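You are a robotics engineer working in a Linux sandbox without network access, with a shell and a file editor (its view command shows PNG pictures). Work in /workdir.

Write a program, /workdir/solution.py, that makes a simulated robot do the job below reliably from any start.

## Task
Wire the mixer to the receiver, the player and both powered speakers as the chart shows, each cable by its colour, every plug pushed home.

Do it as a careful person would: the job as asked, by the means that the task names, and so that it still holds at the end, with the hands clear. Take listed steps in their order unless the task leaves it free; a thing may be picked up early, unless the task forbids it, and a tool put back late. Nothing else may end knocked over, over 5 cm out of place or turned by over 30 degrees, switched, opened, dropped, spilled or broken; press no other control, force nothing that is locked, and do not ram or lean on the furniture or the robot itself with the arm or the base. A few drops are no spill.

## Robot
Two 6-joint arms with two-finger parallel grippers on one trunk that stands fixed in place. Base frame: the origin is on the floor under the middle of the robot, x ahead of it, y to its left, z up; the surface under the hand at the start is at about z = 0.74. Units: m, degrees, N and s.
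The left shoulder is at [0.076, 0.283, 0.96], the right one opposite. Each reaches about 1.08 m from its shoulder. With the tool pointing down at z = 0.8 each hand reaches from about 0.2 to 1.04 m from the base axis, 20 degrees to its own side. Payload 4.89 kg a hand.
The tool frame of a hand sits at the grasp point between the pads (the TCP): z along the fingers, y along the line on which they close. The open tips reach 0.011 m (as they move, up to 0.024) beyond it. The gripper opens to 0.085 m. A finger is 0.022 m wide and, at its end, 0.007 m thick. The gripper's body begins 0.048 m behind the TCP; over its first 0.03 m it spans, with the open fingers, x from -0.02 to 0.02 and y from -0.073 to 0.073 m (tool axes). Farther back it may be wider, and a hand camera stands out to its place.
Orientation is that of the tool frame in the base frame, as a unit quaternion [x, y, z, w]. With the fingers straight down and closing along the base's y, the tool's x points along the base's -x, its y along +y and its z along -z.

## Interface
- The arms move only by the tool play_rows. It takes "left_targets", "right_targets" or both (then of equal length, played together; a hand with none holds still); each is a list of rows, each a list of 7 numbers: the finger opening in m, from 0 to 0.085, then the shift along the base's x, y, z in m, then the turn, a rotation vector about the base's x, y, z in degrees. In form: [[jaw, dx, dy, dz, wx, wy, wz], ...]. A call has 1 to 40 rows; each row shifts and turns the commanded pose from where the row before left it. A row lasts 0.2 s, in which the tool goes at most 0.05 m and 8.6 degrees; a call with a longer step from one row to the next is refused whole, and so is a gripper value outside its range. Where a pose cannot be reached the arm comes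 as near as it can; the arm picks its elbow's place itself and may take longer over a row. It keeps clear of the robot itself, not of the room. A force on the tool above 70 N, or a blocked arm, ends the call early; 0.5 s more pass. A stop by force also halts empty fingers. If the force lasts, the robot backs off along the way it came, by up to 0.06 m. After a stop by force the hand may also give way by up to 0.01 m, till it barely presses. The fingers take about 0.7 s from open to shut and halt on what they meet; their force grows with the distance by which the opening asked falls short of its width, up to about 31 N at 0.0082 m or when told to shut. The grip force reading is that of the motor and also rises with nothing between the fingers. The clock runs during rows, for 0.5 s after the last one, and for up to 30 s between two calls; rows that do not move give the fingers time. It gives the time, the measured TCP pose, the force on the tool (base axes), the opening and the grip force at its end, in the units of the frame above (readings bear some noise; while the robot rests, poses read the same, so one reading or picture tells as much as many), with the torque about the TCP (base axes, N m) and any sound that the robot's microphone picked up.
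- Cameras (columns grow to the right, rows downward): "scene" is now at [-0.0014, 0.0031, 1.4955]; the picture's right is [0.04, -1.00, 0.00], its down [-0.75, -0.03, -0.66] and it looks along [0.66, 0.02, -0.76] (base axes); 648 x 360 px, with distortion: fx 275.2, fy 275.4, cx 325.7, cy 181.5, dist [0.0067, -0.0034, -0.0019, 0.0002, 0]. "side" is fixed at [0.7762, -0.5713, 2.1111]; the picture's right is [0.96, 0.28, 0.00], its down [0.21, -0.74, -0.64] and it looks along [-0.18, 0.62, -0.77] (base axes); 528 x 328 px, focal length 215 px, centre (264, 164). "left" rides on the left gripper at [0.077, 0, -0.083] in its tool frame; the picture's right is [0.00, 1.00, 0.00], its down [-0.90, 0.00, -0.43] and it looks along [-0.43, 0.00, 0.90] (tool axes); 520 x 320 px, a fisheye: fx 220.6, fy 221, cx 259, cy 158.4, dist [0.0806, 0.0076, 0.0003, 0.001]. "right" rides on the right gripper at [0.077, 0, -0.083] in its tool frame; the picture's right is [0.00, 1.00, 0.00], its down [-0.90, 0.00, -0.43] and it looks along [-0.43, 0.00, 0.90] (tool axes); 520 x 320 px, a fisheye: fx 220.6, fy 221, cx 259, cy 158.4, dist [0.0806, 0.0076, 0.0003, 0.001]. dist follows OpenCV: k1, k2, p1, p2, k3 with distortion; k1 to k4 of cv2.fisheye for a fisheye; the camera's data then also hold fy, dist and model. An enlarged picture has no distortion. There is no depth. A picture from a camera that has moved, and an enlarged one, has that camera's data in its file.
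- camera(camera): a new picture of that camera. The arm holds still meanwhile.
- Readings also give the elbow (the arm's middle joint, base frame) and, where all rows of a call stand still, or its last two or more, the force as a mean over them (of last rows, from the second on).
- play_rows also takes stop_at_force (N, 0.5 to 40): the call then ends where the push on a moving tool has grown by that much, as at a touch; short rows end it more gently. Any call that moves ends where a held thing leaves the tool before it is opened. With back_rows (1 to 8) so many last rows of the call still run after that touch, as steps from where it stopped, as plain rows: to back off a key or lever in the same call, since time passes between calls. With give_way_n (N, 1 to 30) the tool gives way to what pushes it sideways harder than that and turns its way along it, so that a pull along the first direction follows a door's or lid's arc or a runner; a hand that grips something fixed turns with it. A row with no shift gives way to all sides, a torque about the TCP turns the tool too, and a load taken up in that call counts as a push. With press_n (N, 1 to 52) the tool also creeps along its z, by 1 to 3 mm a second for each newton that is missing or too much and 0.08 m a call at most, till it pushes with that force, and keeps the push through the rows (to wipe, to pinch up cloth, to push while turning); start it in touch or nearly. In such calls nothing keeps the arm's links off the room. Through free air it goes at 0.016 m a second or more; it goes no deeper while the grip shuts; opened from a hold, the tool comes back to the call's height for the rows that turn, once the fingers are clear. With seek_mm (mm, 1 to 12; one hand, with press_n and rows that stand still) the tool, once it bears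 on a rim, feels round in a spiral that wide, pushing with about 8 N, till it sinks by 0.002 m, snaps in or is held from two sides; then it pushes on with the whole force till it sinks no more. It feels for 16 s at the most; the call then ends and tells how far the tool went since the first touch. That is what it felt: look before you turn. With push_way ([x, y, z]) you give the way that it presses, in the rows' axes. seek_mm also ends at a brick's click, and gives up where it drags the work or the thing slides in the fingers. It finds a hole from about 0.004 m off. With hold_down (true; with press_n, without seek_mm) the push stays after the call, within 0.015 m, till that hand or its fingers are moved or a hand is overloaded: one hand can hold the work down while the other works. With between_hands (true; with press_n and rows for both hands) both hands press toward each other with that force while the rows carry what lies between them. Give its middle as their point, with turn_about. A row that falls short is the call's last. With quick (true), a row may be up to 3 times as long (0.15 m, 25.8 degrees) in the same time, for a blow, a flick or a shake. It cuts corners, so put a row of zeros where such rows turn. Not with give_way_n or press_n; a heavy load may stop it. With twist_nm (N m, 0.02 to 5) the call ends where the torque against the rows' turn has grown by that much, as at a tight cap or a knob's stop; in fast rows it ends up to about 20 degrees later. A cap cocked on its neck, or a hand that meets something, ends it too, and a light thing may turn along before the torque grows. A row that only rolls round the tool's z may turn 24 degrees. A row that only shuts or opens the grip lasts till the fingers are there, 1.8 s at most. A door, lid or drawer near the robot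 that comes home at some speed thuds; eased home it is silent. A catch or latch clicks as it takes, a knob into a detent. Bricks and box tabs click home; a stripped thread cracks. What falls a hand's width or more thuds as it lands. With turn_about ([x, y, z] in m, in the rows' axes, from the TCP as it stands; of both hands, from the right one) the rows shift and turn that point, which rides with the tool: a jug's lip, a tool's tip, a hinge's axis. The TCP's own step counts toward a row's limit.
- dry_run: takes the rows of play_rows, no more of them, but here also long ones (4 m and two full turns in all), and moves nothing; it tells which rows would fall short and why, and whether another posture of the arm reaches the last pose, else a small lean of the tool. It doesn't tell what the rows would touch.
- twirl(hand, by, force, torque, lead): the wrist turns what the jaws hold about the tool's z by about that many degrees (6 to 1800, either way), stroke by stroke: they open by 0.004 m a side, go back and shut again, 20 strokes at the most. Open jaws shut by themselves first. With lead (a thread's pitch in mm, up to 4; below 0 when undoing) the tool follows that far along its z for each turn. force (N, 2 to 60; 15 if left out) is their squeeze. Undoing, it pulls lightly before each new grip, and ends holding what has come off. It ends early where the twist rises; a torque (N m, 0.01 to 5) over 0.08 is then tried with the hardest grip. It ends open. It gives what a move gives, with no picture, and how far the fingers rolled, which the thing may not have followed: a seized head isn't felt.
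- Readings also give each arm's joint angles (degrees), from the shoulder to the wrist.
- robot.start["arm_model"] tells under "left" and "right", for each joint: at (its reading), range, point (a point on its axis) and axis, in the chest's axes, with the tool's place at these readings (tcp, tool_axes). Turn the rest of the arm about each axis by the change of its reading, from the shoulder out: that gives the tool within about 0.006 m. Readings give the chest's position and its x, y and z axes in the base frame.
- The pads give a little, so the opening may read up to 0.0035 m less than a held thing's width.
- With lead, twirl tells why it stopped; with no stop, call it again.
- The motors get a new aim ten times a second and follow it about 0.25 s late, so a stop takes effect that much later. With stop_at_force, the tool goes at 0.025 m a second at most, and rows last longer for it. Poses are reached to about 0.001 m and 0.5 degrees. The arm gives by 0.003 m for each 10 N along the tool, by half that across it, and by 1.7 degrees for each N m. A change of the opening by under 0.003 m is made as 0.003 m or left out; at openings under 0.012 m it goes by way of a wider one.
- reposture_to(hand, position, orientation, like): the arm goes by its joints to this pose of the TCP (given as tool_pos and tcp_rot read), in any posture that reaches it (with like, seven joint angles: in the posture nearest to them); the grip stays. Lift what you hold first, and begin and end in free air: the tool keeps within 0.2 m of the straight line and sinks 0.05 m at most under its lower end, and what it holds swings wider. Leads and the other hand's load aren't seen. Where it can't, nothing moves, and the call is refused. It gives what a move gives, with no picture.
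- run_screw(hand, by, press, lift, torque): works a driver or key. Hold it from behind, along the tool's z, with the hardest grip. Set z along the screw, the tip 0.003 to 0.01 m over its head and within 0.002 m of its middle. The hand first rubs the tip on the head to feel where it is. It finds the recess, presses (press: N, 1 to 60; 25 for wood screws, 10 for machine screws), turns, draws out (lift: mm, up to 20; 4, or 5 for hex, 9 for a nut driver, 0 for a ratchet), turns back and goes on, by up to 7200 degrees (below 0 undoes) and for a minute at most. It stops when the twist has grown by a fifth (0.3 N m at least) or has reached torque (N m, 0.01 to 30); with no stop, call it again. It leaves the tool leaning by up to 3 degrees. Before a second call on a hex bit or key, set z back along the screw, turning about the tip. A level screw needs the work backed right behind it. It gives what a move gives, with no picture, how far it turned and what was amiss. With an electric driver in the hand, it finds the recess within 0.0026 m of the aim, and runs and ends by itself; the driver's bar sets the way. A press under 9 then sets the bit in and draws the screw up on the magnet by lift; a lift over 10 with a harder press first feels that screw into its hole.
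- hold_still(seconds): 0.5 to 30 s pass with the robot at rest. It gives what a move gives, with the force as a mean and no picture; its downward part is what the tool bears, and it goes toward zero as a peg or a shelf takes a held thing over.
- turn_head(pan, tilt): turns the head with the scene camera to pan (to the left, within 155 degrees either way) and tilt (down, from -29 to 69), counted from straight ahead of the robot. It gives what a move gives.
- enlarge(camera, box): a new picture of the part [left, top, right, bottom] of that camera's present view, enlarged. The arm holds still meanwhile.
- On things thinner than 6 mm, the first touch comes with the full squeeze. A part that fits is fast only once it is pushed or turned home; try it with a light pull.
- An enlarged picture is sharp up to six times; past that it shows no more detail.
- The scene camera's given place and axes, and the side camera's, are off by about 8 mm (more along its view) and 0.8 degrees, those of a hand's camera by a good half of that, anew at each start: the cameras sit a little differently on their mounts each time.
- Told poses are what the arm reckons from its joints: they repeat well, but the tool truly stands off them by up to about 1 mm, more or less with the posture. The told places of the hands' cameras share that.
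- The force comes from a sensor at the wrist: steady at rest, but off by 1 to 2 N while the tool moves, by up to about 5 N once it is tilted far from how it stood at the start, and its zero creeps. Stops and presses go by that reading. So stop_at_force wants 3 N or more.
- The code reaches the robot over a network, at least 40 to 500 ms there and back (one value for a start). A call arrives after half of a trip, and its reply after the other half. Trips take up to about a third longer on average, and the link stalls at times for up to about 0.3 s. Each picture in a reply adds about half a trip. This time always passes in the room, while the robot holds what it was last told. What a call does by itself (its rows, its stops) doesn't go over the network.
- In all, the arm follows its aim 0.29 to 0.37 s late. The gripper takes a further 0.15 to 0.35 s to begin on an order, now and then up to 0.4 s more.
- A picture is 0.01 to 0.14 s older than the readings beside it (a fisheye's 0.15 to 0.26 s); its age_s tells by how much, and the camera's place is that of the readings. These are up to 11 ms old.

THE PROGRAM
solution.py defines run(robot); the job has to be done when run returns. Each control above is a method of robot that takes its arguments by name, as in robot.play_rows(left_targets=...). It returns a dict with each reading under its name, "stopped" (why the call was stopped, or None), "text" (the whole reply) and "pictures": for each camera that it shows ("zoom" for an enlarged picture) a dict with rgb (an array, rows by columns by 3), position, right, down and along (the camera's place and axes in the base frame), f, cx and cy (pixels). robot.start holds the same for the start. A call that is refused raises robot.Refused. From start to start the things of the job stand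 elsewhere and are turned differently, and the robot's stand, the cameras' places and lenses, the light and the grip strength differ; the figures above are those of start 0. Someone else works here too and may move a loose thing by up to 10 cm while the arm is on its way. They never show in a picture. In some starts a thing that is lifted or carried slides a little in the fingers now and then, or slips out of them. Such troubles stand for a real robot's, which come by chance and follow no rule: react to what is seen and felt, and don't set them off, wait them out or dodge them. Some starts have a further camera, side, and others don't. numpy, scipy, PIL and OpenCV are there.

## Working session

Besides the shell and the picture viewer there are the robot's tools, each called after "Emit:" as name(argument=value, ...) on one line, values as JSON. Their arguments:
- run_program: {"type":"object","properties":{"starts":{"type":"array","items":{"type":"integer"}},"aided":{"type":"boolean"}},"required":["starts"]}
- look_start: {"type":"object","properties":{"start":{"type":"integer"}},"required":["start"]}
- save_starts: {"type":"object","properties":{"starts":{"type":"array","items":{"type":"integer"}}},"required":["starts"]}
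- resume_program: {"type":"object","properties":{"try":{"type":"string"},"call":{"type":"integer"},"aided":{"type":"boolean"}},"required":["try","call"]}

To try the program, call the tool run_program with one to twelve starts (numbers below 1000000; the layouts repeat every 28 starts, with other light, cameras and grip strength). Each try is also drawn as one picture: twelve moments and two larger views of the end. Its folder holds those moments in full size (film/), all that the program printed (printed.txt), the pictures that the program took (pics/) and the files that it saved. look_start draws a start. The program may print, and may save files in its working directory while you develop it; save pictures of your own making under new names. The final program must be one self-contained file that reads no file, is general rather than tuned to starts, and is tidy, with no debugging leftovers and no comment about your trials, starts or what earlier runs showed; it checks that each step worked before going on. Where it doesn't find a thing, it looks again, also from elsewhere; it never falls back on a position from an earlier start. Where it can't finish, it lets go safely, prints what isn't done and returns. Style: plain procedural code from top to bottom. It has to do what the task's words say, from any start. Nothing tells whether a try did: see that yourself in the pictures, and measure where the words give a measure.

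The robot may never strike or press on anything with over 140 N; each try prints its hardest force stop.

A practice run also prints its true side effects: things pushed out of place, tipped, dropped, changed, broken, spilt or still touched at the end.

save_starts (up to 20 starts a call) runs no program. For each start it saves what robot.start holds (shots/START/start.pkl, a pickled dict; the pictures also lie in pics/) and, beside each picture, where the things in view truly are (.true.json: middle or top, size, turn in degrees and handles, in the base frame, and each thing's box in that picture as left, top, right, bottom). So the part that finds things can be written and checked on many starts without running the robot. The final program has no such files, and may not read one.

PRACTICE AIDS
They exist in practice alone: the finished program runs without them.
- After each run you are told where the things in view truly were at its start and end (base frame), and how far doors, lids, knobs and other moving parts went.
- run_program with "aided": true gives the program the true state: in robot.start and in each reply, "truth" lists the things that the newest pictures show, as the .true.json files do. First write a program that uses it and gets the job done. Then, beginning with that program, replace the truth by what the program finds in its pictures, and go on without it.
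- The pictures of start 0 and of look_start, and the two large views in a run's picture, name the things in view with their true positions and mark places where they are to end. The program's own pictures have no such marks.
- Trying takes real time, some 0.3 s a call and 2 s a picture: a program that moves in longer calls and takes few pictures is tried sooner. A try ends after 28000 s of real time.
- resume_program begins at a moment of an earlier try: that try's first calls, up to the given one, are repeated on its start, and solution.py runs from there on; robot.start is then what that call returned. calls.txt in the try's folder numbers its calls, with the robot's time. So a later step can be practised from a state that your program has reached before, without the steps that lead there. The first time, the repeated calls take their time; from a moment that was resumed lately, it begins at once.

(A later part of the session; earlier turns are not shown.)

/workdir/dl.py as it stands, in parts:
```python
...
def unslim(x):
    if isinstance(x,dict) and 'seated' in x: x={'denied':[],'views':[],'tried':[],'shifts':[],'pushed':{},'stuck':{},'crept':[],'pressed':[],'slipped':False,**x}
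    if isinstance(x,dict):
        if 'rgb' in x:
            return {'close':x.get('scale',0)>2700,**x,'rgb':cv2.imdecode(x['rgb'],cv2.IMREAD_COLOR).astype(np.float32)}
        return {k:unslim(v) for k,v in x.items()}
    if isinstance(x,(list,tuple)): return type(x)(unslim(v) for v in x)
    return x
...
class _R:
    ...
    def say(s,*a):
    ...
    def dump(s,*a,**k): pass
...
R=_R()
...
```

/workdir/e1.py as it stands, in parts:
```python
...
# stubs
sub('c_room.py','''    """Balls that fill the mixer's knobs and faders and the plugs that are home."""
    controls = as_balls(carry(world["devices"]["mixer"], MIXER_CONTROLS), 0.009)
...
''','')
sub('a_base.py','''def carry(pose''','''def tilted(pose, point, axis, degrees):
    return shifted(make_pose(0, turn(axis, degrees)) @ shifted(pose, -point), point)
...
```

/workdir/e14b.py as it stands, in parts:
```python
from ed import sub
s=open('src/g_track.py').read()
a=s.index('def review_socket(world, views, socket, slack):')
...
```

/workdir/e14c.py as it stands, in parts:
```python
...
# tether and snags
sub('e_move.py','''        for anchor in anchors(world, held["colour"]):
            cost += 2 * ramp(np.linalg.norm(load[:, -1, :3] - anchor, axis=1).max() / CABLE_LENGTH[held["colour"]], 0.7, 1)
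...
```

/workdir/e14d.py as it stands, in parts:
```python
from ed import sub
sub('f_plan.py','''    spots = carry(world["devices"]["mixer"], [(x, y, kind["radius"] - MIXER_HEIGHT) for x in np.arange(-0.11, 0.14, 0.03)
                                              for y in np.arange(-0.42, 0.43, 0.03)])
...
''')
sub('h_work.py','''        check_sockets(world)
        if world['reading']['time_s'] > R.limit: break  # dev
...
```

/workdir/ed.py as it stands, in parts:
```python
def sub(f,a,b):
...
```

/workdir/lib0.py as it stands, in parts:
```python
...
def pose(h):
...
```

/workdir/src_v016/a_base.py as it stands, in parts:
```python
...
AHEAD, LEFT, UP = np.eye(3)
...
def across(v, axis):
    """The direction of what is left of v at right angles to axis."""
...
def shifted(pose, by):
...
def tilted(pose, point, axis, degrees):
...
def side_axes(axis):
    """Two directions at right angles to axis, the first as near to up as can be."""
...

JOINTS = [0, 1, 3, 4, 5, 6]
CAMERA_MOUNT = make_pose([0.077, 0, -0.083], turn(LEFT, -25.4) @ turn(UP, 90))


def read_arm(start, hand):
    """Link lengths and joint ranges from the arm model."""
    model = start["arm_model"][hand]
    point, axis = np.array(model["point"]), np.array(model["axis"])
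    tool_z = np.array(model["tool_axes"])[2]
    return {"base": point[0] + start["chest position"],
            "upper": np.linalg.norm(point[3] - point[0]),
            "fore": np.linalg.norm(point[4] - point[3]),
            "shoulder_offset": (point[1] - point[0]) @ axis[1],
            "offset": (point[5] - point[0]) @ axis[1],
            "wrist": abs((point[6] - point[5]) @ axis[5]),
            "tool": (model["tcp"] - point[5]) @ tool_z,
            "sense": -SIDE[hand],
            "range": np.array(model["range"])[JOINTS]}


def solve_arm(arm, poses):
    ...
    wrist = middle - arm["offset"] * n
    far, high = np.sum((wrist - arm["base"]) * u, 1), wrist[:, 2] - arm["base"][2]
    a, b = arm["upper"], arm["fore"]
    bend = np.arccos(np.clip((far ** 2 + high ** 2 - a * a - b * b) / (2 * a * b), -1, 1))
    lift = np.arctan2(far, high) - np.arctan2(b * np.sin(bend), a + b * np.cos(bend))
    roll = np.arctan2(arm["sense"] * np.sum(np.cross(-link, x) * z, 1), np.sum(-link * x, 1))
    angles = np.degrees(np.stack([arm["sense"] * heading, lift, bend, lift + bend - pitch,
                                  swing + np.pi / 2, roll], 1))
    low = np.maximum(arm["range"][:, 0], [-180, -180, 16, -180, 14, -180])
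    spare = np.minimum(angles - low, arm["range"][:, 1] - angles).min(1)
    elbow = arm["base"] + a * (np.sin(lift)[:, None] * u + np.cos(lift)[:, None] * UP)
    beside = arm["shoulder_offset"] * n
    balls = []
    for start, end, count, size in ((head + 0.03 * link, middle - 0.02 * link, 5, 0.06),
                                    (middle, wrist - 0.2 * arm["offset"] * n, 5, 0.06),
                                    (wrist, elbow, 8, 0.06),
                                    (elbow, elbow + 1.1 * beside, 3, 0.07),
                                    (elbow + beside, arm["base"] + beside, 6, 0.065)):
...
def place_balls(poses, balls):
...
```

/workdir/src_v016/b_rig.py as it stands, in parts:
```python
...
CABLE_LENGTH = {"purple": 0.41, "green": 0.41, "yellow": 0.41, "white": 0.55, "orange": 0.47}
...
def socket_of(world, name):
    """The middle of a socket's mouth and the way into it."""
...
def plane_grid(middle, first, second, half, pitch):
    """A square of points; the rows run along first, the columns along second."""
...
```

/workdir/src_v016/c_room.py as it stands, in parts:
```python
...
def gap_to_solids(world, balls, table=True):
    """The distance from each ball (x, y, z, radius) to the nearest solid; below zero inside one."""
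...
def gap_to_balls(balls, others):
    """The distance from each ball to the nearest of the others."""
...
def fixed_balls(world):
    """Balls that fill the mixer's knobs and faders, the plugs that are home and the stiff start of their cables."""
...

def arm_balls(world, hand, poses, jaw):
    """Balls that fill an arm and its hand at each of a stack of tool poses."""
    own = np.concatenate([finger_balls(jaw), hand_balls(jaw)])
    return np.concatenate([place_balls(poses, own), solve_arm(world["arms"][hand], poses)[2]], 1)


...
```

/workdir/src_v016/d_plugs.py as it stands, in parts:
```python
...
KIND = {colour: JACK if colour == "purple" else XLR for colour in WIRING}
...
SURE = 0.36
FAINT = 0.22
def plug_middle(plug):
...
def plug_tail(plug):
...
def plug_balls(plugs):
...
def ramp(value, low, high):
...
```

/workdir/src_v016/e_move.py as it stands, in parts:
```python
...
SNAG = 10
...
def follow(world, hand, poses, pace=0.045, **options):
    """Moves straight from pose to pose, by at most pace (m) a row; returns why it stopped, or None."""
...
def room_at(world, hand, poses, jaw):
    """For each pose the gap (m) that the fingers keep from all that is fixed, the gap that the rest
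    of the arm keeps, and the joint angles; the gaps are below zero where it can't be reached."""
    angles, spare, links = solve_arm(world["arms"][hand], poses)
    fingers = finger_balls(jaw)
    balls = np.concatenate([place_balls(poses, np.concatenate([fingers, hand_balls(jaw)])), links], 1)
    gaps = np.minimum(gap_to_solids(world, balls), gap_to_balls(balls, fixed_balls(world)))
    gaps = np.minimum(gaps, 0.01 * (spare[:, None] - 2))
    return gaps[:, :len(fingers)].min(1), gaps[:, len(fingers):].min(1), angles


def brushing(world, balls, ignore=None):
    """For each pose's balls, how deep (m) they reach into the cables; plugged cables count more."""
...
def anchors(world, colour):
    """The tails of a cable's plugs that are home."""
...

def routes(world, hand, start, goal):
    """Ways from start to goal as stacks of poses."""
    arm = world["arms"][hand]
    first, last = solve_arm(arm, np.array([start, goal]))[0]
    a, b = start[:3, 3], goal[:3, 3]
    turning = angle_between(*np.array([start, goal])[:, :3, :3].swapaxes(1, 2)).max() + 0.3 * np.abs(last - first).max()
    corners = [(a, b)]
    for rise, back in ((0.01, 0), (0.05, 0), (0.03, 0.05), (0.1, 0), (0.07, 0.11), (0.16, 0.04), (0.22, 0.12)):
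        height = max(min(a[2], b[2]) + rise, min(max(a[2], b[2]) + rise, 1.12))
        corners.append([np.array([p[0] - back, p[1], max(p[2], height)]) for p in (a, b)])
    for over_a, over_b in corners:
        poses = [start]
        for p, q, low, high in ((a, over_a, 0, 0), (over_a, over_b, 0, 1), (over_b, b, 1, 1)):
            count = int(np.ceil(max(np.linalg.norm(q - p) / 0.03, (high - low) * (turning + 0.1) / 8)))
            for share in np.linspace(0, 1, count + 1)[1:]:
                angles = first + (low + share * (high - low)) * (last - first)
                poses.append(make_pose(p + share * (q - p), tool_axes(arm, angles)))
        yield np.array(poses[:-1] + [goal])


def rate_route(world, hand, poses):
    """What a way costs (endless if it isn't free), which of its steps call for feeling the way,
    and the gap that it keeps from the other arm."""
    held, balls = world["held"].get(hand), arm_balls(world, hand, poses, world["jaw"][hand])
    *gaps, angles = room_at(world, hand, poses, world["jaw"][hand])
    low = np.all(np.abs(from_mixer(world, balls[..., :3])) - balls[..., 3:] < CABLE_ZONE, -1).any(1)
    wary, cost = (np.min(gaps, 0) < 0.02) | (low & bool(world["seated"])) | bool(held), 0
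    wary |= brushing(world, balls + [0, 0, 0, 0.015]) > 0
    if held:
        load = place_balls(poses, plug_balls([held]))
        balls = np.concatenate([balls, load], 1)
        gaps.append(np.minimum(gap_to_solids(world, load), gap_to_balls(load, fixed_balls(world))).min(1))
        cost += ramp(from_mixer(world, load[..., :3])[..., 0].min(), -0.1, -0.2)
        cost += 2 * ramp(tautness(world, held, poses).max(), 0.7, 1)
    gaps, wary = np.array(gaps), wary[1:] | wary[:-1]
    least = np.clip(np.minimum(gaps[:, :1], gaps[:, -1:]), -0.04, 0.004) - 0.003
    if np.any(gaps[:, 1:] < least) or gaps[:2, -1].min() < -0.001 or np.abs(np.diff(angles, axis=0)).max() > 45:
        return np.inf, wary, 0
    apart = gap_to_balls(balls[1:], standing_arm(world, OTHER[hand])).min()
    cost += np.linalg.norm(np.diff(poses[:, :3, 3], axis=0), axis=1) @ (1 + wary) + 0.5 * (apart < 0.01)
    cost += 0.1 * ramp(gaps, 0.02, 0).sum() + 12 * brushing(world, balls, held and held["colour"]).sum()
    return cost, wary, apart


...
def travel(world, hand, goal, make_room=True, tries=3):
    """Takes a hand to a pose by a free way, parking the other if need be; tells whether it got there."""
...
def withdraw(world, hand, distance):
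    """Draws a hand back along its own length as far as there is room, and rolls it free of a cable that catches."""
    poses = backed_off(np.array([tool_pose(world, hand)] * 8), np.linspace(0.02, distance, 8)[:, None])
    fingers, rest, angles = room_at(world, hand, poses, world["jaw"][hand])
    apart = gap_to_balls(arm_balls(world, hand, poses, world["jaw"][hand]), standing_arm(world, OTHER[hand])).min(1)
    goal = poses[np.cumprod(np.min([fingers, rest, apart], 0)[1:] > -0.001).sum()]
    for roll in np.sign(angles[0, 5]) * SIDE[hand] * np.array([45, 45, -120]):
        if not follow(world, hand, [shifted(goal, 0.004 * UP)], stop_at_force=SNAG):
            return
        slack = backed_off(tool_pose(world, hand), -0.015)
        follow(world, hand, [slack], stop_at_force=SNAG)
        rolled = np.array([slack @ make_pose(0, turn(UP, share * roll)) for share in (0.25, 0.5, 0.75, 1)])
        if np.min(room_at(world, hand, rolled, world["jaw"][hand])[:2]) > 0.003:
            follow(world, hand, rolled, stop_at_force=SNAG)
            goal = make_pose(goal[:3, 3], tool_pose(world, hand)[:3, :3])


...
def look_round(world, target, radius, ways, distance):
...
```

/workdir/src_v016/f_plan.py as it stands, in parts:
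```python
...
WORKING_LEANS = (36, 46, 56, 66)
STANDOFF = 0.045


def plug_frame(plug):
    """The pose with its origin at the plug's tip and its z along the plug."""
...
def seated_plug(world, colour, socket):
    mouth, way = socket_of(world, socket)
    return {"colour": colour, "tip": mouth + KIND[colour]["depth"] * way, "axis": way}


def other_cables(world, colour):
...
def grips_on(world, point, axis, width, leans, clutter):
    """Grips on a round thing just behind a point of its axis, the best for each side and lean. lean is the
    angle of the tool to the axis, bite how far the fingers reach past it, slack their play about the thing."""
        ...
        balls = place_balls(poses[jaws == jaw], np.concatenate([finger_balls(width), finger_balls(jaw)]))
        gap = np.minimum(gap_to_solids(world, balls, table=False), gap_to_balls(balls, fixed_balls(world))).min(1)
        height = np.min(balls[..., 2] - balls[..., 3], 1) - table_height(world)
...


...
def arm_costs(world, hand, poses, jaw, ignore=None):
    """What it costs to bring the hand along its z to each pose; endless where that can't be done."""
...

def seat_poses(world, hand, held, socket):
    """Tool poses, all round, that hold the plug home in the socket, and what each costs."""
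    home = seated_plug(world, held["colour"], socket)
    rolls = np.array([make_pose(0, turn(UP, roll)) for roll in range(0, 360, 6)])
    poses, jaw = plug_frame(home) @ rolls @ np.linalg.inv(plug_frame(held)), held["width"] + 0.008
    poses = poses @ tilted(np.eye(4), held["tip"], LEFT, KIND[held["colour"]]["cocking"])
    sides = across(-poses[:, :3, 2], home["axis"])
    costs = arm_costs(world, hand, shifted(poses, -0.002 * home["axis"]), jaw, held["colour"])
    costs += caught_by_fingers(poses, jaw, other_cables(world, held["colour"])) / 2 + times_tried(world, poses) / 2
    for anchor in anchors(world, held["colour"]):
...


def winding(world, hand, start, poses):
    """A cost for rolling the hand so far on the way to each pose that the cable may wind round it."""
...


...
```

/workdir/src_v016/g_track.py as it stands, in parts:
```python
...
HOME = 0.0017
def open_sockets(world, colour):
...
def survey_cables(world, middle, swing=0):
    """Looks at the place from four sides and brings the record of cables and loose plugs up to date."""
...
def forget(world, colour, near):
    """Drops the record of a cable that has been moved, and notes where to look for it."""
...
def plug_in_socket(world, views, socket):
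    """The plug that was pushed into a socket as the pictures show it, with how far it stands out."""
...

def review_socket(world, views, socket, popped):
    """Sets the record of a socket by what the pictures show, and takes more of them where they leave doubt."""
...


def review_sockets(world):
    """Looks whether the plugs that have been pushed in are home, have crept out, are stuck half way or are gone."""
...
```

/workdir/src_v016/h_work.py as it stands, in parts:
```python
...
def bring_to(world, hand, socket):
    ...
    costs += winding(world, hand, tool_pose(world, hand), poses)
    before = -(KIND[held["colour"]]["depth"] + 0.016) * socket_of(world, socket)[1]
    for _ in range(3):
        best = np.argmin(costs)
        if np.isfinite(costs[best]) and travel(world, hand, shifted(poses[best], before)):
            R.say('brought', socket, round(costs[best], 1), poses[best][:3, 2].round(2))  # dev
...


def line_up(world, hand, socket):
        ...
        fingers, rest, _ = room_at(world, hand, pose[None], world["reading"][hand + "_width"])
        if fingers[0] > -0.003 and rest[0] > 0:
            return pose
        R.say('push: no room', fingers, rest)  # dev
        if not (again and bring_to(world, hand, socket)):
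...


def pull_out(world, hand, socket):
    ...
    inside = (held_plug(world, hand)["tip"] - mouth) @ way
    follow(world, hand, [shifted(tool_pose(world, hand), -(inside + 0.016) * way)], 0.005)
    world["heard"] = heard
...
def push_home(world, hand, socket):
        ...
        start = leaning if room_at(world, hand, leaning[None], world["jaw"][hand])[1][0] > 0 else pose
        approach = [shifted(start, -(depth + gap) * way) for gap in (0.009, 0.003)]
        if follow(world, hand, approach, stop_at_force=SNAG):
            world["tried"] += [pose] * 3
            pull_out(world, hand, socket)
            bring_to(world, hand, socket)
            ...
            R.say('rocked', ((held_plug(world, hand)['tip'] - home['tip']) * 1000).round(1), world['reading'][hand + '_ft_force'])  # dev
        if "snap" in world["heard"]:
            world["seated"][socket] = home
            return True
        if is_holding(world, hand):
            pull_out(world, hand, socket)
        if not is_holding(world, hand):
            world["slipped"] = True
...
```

```bash
cd /workdir && cat > e17.py <<'EOF'
from ed import sub
sub('a_base.py','''    low = np.maximum(arm["range"][:, 0], [-180, -180, 16, -180, 14, -180])
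    spare = np.minimum(angles - low, arm["range"][:, 1] - angles).min(1)''',
'''    spare = np.minimum(angles - arm["range"][0], arm["range"][1] - angles).min(1)''')
sub('a_base.py','''            "range": np.array(model["range"])[JOINTS]}''','''            "range": np.clip(np.array(model["range"])[JOINTS].T, *SOUND_ANGLES)}''')
sub('a_base.py','''JOINTS = [0, 1, 3, 4, 5, 6]
''','''JOINTS = [0, 1, 3, 4, 5, 6]

# Between these joint angles an arm is neither stretched out, folded on itself nor locked at the wrist.
SOUND_ANGLES = ([-180, -180, 16, -180, 14, -180], [180, 180, 160, 280, 180, 180])
''')
sub('e_move.py','''def routes(world, hand, start, goal):''','''def within_loops(world, balls):
    """For each pose's balls, whether a cable that is plugged in at both ends could lie round one of them."""
    within = np.zeros(len(balls), bool)
    for colour, length in CABLE_LENGTH.items():
        spans = [np.linalg.norm(balls[..., :3] - anchor, axis=-1) for anchor in anchors(world, colour)]
        if len(spans) == 2:
            within |= np.any(sum(spans) < length, 1)
    return within


def routes(world, hand, start, goal):''')
sub('e_move.py','''    wary |= brushing(world, balls + [0, 0, 0, 0.015]) > 0
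''','''    wary |= (brushing(world, balls + [0, 0, 0, 0.015]) > 0) | within_loops(world, balls)
''')
sub('e_move.py','''        gaps.append(np.minimum(gap_to_solids(world, load), gap_to_balls(load, fixed_balls(world))).min(1))''',
'''        gaps.append(gap_to_fixed(world, load).min(1))''')
sub('e_move.py','''    gaps = np.minimum(gap_to_solids(world, balls), gap_to_balls(balls, fixed_balls(world)))
    gaps = np.minimum(gaps, 0.01 * (spare[:, None] - 2))''','''    gaps = np.minimum(gap_to_fixed(world, balls), 0.01 * (spare[:, None] - 2))''')
sub('f_plan.py','''        gap = np.minimum(gap_to_solids(world, balls, table=False), gap_to_balls(balls, fixed_balls(world))).min(1)''',
'''        gap = gap_to_fixed(world, balls, table=False).min(1)''')
sub('c_room.py','''def arm_balls(world''','''def gap_to_fixed(world, balls, table=True):
    return np.minimum(gap_to_solids(world, balls, table), gap_to_balls(balls, fixed_balls(world)))


def arm_balls(world''')
sub('e_move.py','''    goal = poses[np.cumprod(np.min([fingers, rest, apart], 0)[1:] > -0.001).sum()]''',
'''    free = (np.min([fingers, rest, apart], 0) > -0.001) & (angles[:, 2] < 150)
    goal = poses[np.cumprod(free[1:]).sum()]''')
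# seats: room before the socket and under the push
sub('f_plan.py','''def seat_poses(world, hand, held, socket):''','''def room_in_push(world, hand, held, poses):
    """The gap that hand and arm keep at each pose when the push makes them sag round the held plug."""
    return room_at(world, hand, poses @ tilted(np.eye(4), held["tip"], LEFT, -SAG), held["width"])[1]


def seat_poses(world, hand, held, socket):''')
sub('f_plan.py','''STANDOFF = 0.045
''','''STANDOFF = 0.045
HOVER = 0.016
SAG = 5
''')
sub('f_plan.py','''    home = seated_plug(world, held["colour"], socket)
    rolls =''','''    home, kind = seated_plug(world, held["colour"], socket), KIND[held["colour"]]
    rolls =''')
sub('f_plan.py','''    poses = poses @ tilted(np.eye(4), held["tip"], LEFT, KIND[held["colour"]]["cocking"])
    sides = across(-poses[:, :3, 2], home["axis"])
    costs = arm_costs(world, hand, shifted(poses, -0.002 * home["axis"]), jaw, held["colour"])
''','''    costs = 15 * ramp(room_in_push(world, hand, held, poses), 0.006, -0.009)
    poses = poses @ tilted(np.eye(4), held["tip"], LEFT, kind["cocking"])
    hovering = shifted(poses, -(kind["depth"] + HOVER) * home["axis"])
    costs[np.minimum(*room_at(world, hand, hovering, held["width"])[:2]) < 0] = np.inf
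    costs += arm_costs(world, hand, shifted(poses, -0.002 * home["axis"]), jaw, held["colour"])
    sides = across(-poses[:, :3, 2], home["axis"])
''')
sub('f_plan.py','''def winding(world''','''def way_in(world, hand, socket, pose, missed=()):
    """How far beside a socket to bring the held plug up to the panel, so that on its way over it shoves
    cables off the socket instead of pinning them there. missed lists ways that didn't lead in."""
    held, (mouth, way) = world["held"][hand], socket_of(world, socket)
    offsets = plane_grid(0, *side_axes(way), 0.024, 0.004).reshape(-1, 3)
    cables = other_cables(world, held["colour"]) - mouth
    cables = cables[(cables @ way > -0.03) & (cables @ way < 0.004) & (np.linalg.norm(cables, axis=1) < 0.07)]
    apart = np.linalg.norm(np.cross(cables - offsets[:, None], way), axis=-1).min(1, initial=1)
    costs = 3 * ramp(apart, 0.02, 0.008) + 50 * np.linalg.norm(offsets, axis=1)
    for offset in missed if len(cables) else ():
        costs += 2 * ramp(np.linalg.norm(offsets - offset, axis=1), 0.02, 0)
    for gap in (0.002, HOVER):
        poses = shifted(np.array([pose] * len(offsets)), offsets - (KIND[held["colour"]]["depth"] + gap) * way)
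        load = gap_to_balls(place_balls(poses, plug_balls([held])), fixed_balls(world)).min(1)
        room = np.min([load, *room_at(world, hand, poses, held["width"])[:2]], 0)
        costs[room < min(0.003, room[len(room) // 2])] = np.inf
    return offsets[np.argmin(costs)]


def winding(world''')
sub('h_work.py','''    before = -(KIND[held["colour"]]["depth"] + 0.016) * socket_of(world, socket)[1]
    for _ in range(3):
        best = np.argmin(costs)
        if np.isfinite(costs[best]) and travel(world, hand, shifted(poses[best], before)):''',
'''    before = -(KIND[held["colour"]]["depth"] + HOVER) * socket_of(world, socket)[1]
    for _ in range(3):
        best = np.argmin(costs)
        hovering = shifted(poses[best], before + way_in(world, hand, socket, poses[best]))
        if np.isfinite(costs[best]) and travel(world, hand, hovering):''')
sub('h_work.py','''        if fingers[0] > -0.003 and rest[0] > 0:
            return pose
        R.say('push: no room', fingers, rest)  # dev''','''        sagged = room_in_push(world, hand, world["held"][hand], pose[None])
        if fingers[0] > -0.003 and rest[0] > 0 and sagged[0] > -0.008:
            return pose
        R.say('push: no room', fingers.round(3), rest.round(3), sagged.round(3))  # dev''')
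sub('h_work.py','-(inside + 0.016) * way','-(inside + HOVER) * way')
sub('h_work.py','''    mouth, way = socket_of(world, socket)
    for force, lean in''','''    (mouth, way), missed = socket_of(world, socket), []
    for force, lean in''')
sub('h_work.py','''        approach = [shifted(start, -(depth + gap) * way) for gap in (0.009, 0.003)]
        if follow(world, hand, approach, stop_at_force=SNAG):
            world["tried"] += [pose] * 3
''','''        aside = way_in(world, hand, socket, start, missed)
        if aside.any(): R.say('aside', (aside * 1000).round())  # dev
        approach = [aside - 0.009 * way, aside - 0.002 * way, -0.12 * aside - 0.002 * way, -0.0025 * way]
        if follow(world, hand, [shifted(start, place - depth * way) for place in approach], stop_at_force=SNAG):
            world["tried"] += [pose] * 3
            missed.append(aside)
''')
sub('h_work.py','''        if "snap" in world["heard"]:
            world["seated"][socket] = home
            return True
''','''        if "snap" in world["heard"]:
            world["seated"][socket] = home
            return True
        if not entered:
            missed.append(aside)
''')
s=open('src/g_track.py').read()
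a=s.index('def review_socket(world'); b=s.index('def review_sockets')
s=s[:a]+'''def lies_loose(world, plug):
    """Whether the plug that ought to be at this place is found loose, close by or elsewhere."""
    colour = plug["colour"]
    forget(world, colour, plug_tail(plug))
    survey_cables(world, plug_middle(plug))
    near = [np.linalg.norm(plug_middle(other) - plug_middle(plug)) < 0.06 for other in world["plugs"][colour]]
    return any(near) or len(near) == len(open_sockets(world, colour))


def review_socket(world, views, socket, popped):
    """Sets the record of a socket by what the pictures show, and takes more of them where they leave doubt."""
    colour, plug = world["pushed"][socket], plug_in_socket(world, views, socket)
    home = seated_plug(world, colour, socket)
    if plug["quality"] < SURE or plug["out"] > HOME:
        R.say('doubt', socket, round(plug['quality'], 2), round(plug['out'] * 1000, 1))  # dev
        more = look_round(world, plug_middle(home), 0.075, ((-0.2, 1, 0.7), (-1, 0, 0.35), (-0.2, -1, 0.7)), 0.28)
        plug = plug_in_socket(world, views + more, socket)
        R.dump('doubt', world, views=more, plugs=[plug])  # dev
    R.say('review', socket, round(plug['quality'], 2), round(plug['out'] * 1000, 1))  # dev
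    was_home = world["seated"].pop(socket, None)
    if was_home and plug["quality"] < SURE and lies_loose(world, home):
        R.say('lies loose')  # dev
        return
    if plug["quality"] < (0.3 if not was_home else FAINT if popped else 0.07):
        return
    if plug["out"] > (0.0045 if was_home else HOME):
        world["stuck"][colour] = plug
        return
    world["seated"][socket] = home
    if plug["out"] > HOME + 0.001 * world["pressed"].count(socket):
        world["crept"].append(plug)


'''+s[b:]
open('src/g_track.py','w').write(s)
EOF
python3 e17.py && sh build.sh && awk 'length>120 && !/# dev$/ {print FILENAME": "FNR}' src/*.py
python3 - <<'EOF'
s=open('/workdir/dl.py').read()
s=s.replace("    if isinstance(x,dict):\n        if 'rgb' in x:","    if isinstance(x,dict) and 'fore' in x and x['range'].shape==(6,2): return {**x,'range':np.clip(x['range'].T,*SOUND_ANGLES)}\n    if isinstance(x,dict):\n        if 'rgb' in x:")
open('/workdir/dl.py','w').write(s)
EOF
cat t23.py; cat t25.py | head -20
```

```text
# replan on stored surveys
exec(open('dl.py').read()); R.quiet=True; np.set_printoptions(precision=3,suppress=True)
def resurvey(d):
    global look
    w=d['world']; V=list(d['views']); w['cables']={}; w['plugs']={}; w['tried']=[]
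    look=lambda *a,**k: V.pop(0) if V else None
    survey_cables(w,d['mid']); return w
if __name__=='__main__':
  for a in sys.argv[1:]:
    r,call,c=a.split(':'); run_='%s_start%s'%tuple(r.split('/'))
    d=unslim([kw for n,kw,_ in rawlog(run_) if n=='dump' and kw['tag']=='survey' and kw['call']<=int(call)][-1]); w=resurvey(d)
    P=w['plugs'][c] or unseen_plug(w,c); t=time.process_time(); print(a,d['call'],[(round(p.get('quality',0),2),len(lead_of(w,p))) for p in P],end=' ')
    if not P: print(); continue
    plan=choose_plan(w,P); print('direct',R.last[1],'cpu %.1f'%(time.process_time()-t),end=' '); R.plan(w,plan)
    if np.isfinite(plan['cost']) and not plan['seat']:
        h=as_held(plan,plan['pose']); poses,costs=rest_poses(w,plan['hand'],plan['pose'],h,resting_places(w,plan['plug'],plan['sockets'][0])); q=outer_plug(poses[np.argmin(costs)],h)
        print('     grip',rig(w,carry(plan['pose'],[0,0,.02])),'->',rig(w,q['tip']),q['axis'].round(1),costs.min().round(1))
exec(open('dl.py').read()); R.quiet=True
O=[('purple','LINE 3'),('purple','LINE OUT'),('green','OUT B'),('green','MIC 2'),('green','OUT B'),('yellow','OUT A'),('yellow','MIC 1'),('yellow','OUT A'),('white','OUT L'),('white','left INPUT'),('orange','OUT R'),('orange','right INPUT')]
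ALL=len(sys.argv)>1
for run_ in sorted(glob.glob('runs/012*')):
    w=unslim([kw['world'] for n,kw,_ in rawlog(run_) if n=='dump'][0]); w['cables']={}; w['plugs']={}; out=[]
    if ALL: w['seated']={s:seated_plug(w,c,s) for c,s in O}
    for c,s in O:
            w['seated'].pop(s,None)
            p={'colour':c,'tip':carry(w['devices']['mixer'],[0,0.3,KIND[c]['radius']-MIXER_HEIGHT]),'axis':AHEAD}; o=''
            for h in HANDS:
                for lean in WORKING_LEANS:
                    g={**min(plug_grips(w,p,KIND[c]['depth']+0.004,[lean]),key=lambda g:g['cost']),'plug':p}
                    x=seat_poses(w,h,as_held(g,g['pose']),s)[1].min(); o+='-' if np.isinf(x) else str(min(9,int(x)))
                o+='/'
            out.append(o[:-1]); w['seated'][s]=seated_plug(w,c,s)
    print(run_[14:].ljust(2),w['devices']['mixer'][:2,3].round(2),' '.join(out))
print([s for c,s in O])
```

```bash
cd /workdir && wc -l src/*.py && cat build.sh && cat rec.py | head -80
```

```text
   180 src/a_base.py
   185 src/b_rig.py
    78 src/c_room.py
   299 src/d_plugs.py
   351 src/e_move.py
   263 src/f_plan.py
   221 src/g_track.py
   422 src/h_work.py
  1999 total
cd /workdir && cat src/*.py rec.py > solution.py && python3 -c "import ast;ast.parse(open('solution.py').read())"

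# ---- development harness
import pickle, time, traceback
np.set_printoptions(precision=4, suppress=True, linewidth=200)
class Rec:
    def __init__(s, robot):
        s.robot=robot; s.start=robot.start; s.Refused=robot.Refused; s.log=[('start',{},s.pack(robot.start))]; s.real={}; s.t0=time.time(); s.n=0; s.world=None; s.cache={}
        s.f=open('trace.txt','w')
    def say(s,*a):
        print('[%d %.0fs]'%(s.n,s.world['reading']['time_s'] if s.world else 0),*a,file=s.f,flush=True)
    limit=2600
    def plan(s,world,p):
        if not np.isfinite(p['cost']): return s.say('NO PLAN')
        q=p['plug']; s.say('GO' if p['seat'] else 'ASIDE' if p['width']>0.006 else 'DRAG',q['colour'],'+'.join(p.get('sockets',[])).replace(' ',''),p['hand'][0].upper(),round(p['cost'],1),int(p['lean']),rig(world,q['tip']),q['axis'].round(1),p['pose'][:3,2].round(2),round(p['jaw'],3))
    def pack(s,r):
        return {k:v for k,v in r.items() if k!='pictures'}
    def slim(s,x):
        if isinstance(x,dict):
            if 'rgb' in x:
                if 'slim' not in x: x['slim']={k:(cv2.imencode('.png',v.astype(np.uint8))[1] if k=='rgb' else v) for k,v in x.items() if k in('rgb','hand','tool','focal','centre','fisheye','scale','arms','close')}
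                return x['slim']
            return {k:s.slim(v) for k,v in x.items() if k not in('robot','pictures')}
        if isinstance(x,(list,tuple)): return type(x)(s.slim(v) for v in x)
        return x
    def dump(s,tag,world,**kw): s.log.append(('dump',dict(tag=tag,call=s.n,world=s.slim(world),**s.slim(kw)),None))
    def __getattr__(s,name):
        f=getattr(s.robot,name)
        def g(**kw):
            t=time.time(); s.n+=1; r=f(**kw); e=s.real.setdefault(name,[0,0.]); e[0]+=1; e[1]+=time.time()-t
            s.log.append((name,kw,s.pack(r)))
            x=[l for l in r['text'].split('\n') if l.startswith(('heard','stopped')) or 'first touch' in l or 'short' in l]
            if x: s.say('     !',' | '.join(x).replace('; the commanded pose is now the measured one','')[:260])
            return r
        return g
    def save(s):
        pickle.dump(s.log,open('log.pkl','wb')); print('REAL',{k:(n,round(t)) for k,(n,t) in s.real.items()},round(time.time()-s.t0),'cpu',round(time.process_time()))
_run=run
def run(robot):
    global R
    R=Rec(robot)
    try: _run(R)
    except Exception: print(traceback.format_exc()[-900:])
    finally: R.save()
def rig(world,p): return (p-world['devices']['mixer'][:3,3]).round(3)
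np.set_printoptions(precision=3)
```

```bash
cd /workdir && cat t25.py && time python3 t25.py 2>&1 | tail -60
```

```text
exec(open('dl.py').read()); R.quiet=True
O=[('purple','LINE 3'),('purple','LINE OUT'),('green','OUT B'),('green','MIC 2'),('green','OUT B'),('yellow','OUT A'),('yellow','MIC 1'),('yellow','OUT A'),('white','OUT L'),('white','left INPUT'),('orange','OUT R'),('orange','right INPUT')]
ALL=len(sys.argv)>1
for run_ in sorted(glob.glob('runs/012*')):
    w=unslim([kw['world'] for n,kw,_ in rawlog(run_) if n=='dump'][0]); w['cables']={}; w['plugs']={}; out=[]
    if ALL: w['seated']={s:seated_plug(w,c,s) for c,s in O}
    for c,s in O:
            w['seated'].pop(s,None)
            p={'colour':c,'tip':carry(w['devices']['mixer'],[0,0.3,KIND[c]['radius']-MIXER_HEIGHT]),'axis':AHEAD}; o=''
            for h in HANDS:
                for lean in WORKING_LEANS:
                    g={**min(plug_grips(w,p,KIND[c]['depth']+0.004,[lean]),key=lambda g:g['cost']),'plug':p}
                    x=seat_poses(w,h,as_held(g,g['pose']),s)[1].min(); o+='-' if np.isinf(x) else str(min(9,int(x)))
                o+='/'
            out.append(o[:-1]); w['seated'][s]=seated_plug(w,c,s)
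    print(run_[14:].ljust(2),w['devices']['mixer'][:2,3].round(2),' '.join(out))
print([s for c,s in O])
0  [0.58 0.03] 0002/0002 0000/0000 -200/-100 0001/0001 -200/-100 --00/--00 0001/0001 --00/--00 0001/0002 119-/-29- 0001/0001 0029/0119
1  [0.63 0.03] 0002/0002 0000/0000 -200/-100 0001/0002 -210/-100 --00/--00 0001/0001 --01/--00 0001/0002 119-/--9- 0001/0001 2129/0119
11 [0.68 0.03] 0002/0002 0000/0000 -300/-100 0001/0002 -310/-100 --00/--00 0001/0001 --01/--00 0001/0002 013-/---- 0001/0001 -439/0119
13 [0.63 0.08] 0001/0002 0000/0000 -410/-100 0001/0002 -410/-100 --00/--00 0001/0002 --11/--00 0001/0002 119-/---- 0001/0001 0029/002-
15 [ 0.53 -0.02] 0002/0002 0000/0001 -100/-100 0001/0001 -100/-100 --00/--00 0001/0001 --00/--00 0001/0001 019-/009- 0001/0001 1129/0119
16 [0.68 0.08] 0001/0002 0000/0000 -610/-100 0001/0002 -711/-100 --00/--00 0001/0002 --11/--00 0001/0002 119-/---- 0001/0001 2129/0029
17 [ 0.58 -0.02] 0002/0002 0000/0001 -200/-100 0001/0001 -200/-110 --00/--00 0001/0001 --00/--00 0001/0001 012-/119- 0001/0001 3129/0119
18 [0.63 0.08] 0001/0002 0000/0000 -510/-100 0001/0002 -511/-100 --00/--00 0001/0002 --11/--00 0001/0002 1197/---- 0001/0001 0029/002-
2  [ 0.53 -0.07] 0002/0002 0000/0001 -100/-111 0002/0001 -100/-111 --00/--00 0001/0001 --00/--00 0012/0001 011-/009- 1011/0001 -239/0012
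20 [0.63 0.13] 0001/0003 0000/0000 -820/-100 0001/0002 -821/-100 --01/--00 0001/0004 --13/--00 0001/0001 1193/---- 0001/0001 0029/009-
4  [0.68 0.13] 0001/0003 0000/0000 --20/-100 0001/0002 --21/-100 --01/--00 0001/0004 --23/--00 0001/0001 1194/---- 0001/0001 0029/003-
6  [ 0.73 -0.02] 0002/0002 0000/0000 -200/-211 0001/0002 -310/-211 --00/--00 0001/0001 --00/--00 0002/0001 0119/---- 0001/0001 ----/0112
['LINE 3', 'LINE OUT', 'OUT B', 'MIC 2', 'OUT B', 'OUT A', 'MIC 1', 'OUT A', 'OUT L', 'left INPUT', 'OUT R', 'right INPUT']
real	0m31.031s
user	0m30.279s
sys	0m0.474s
```

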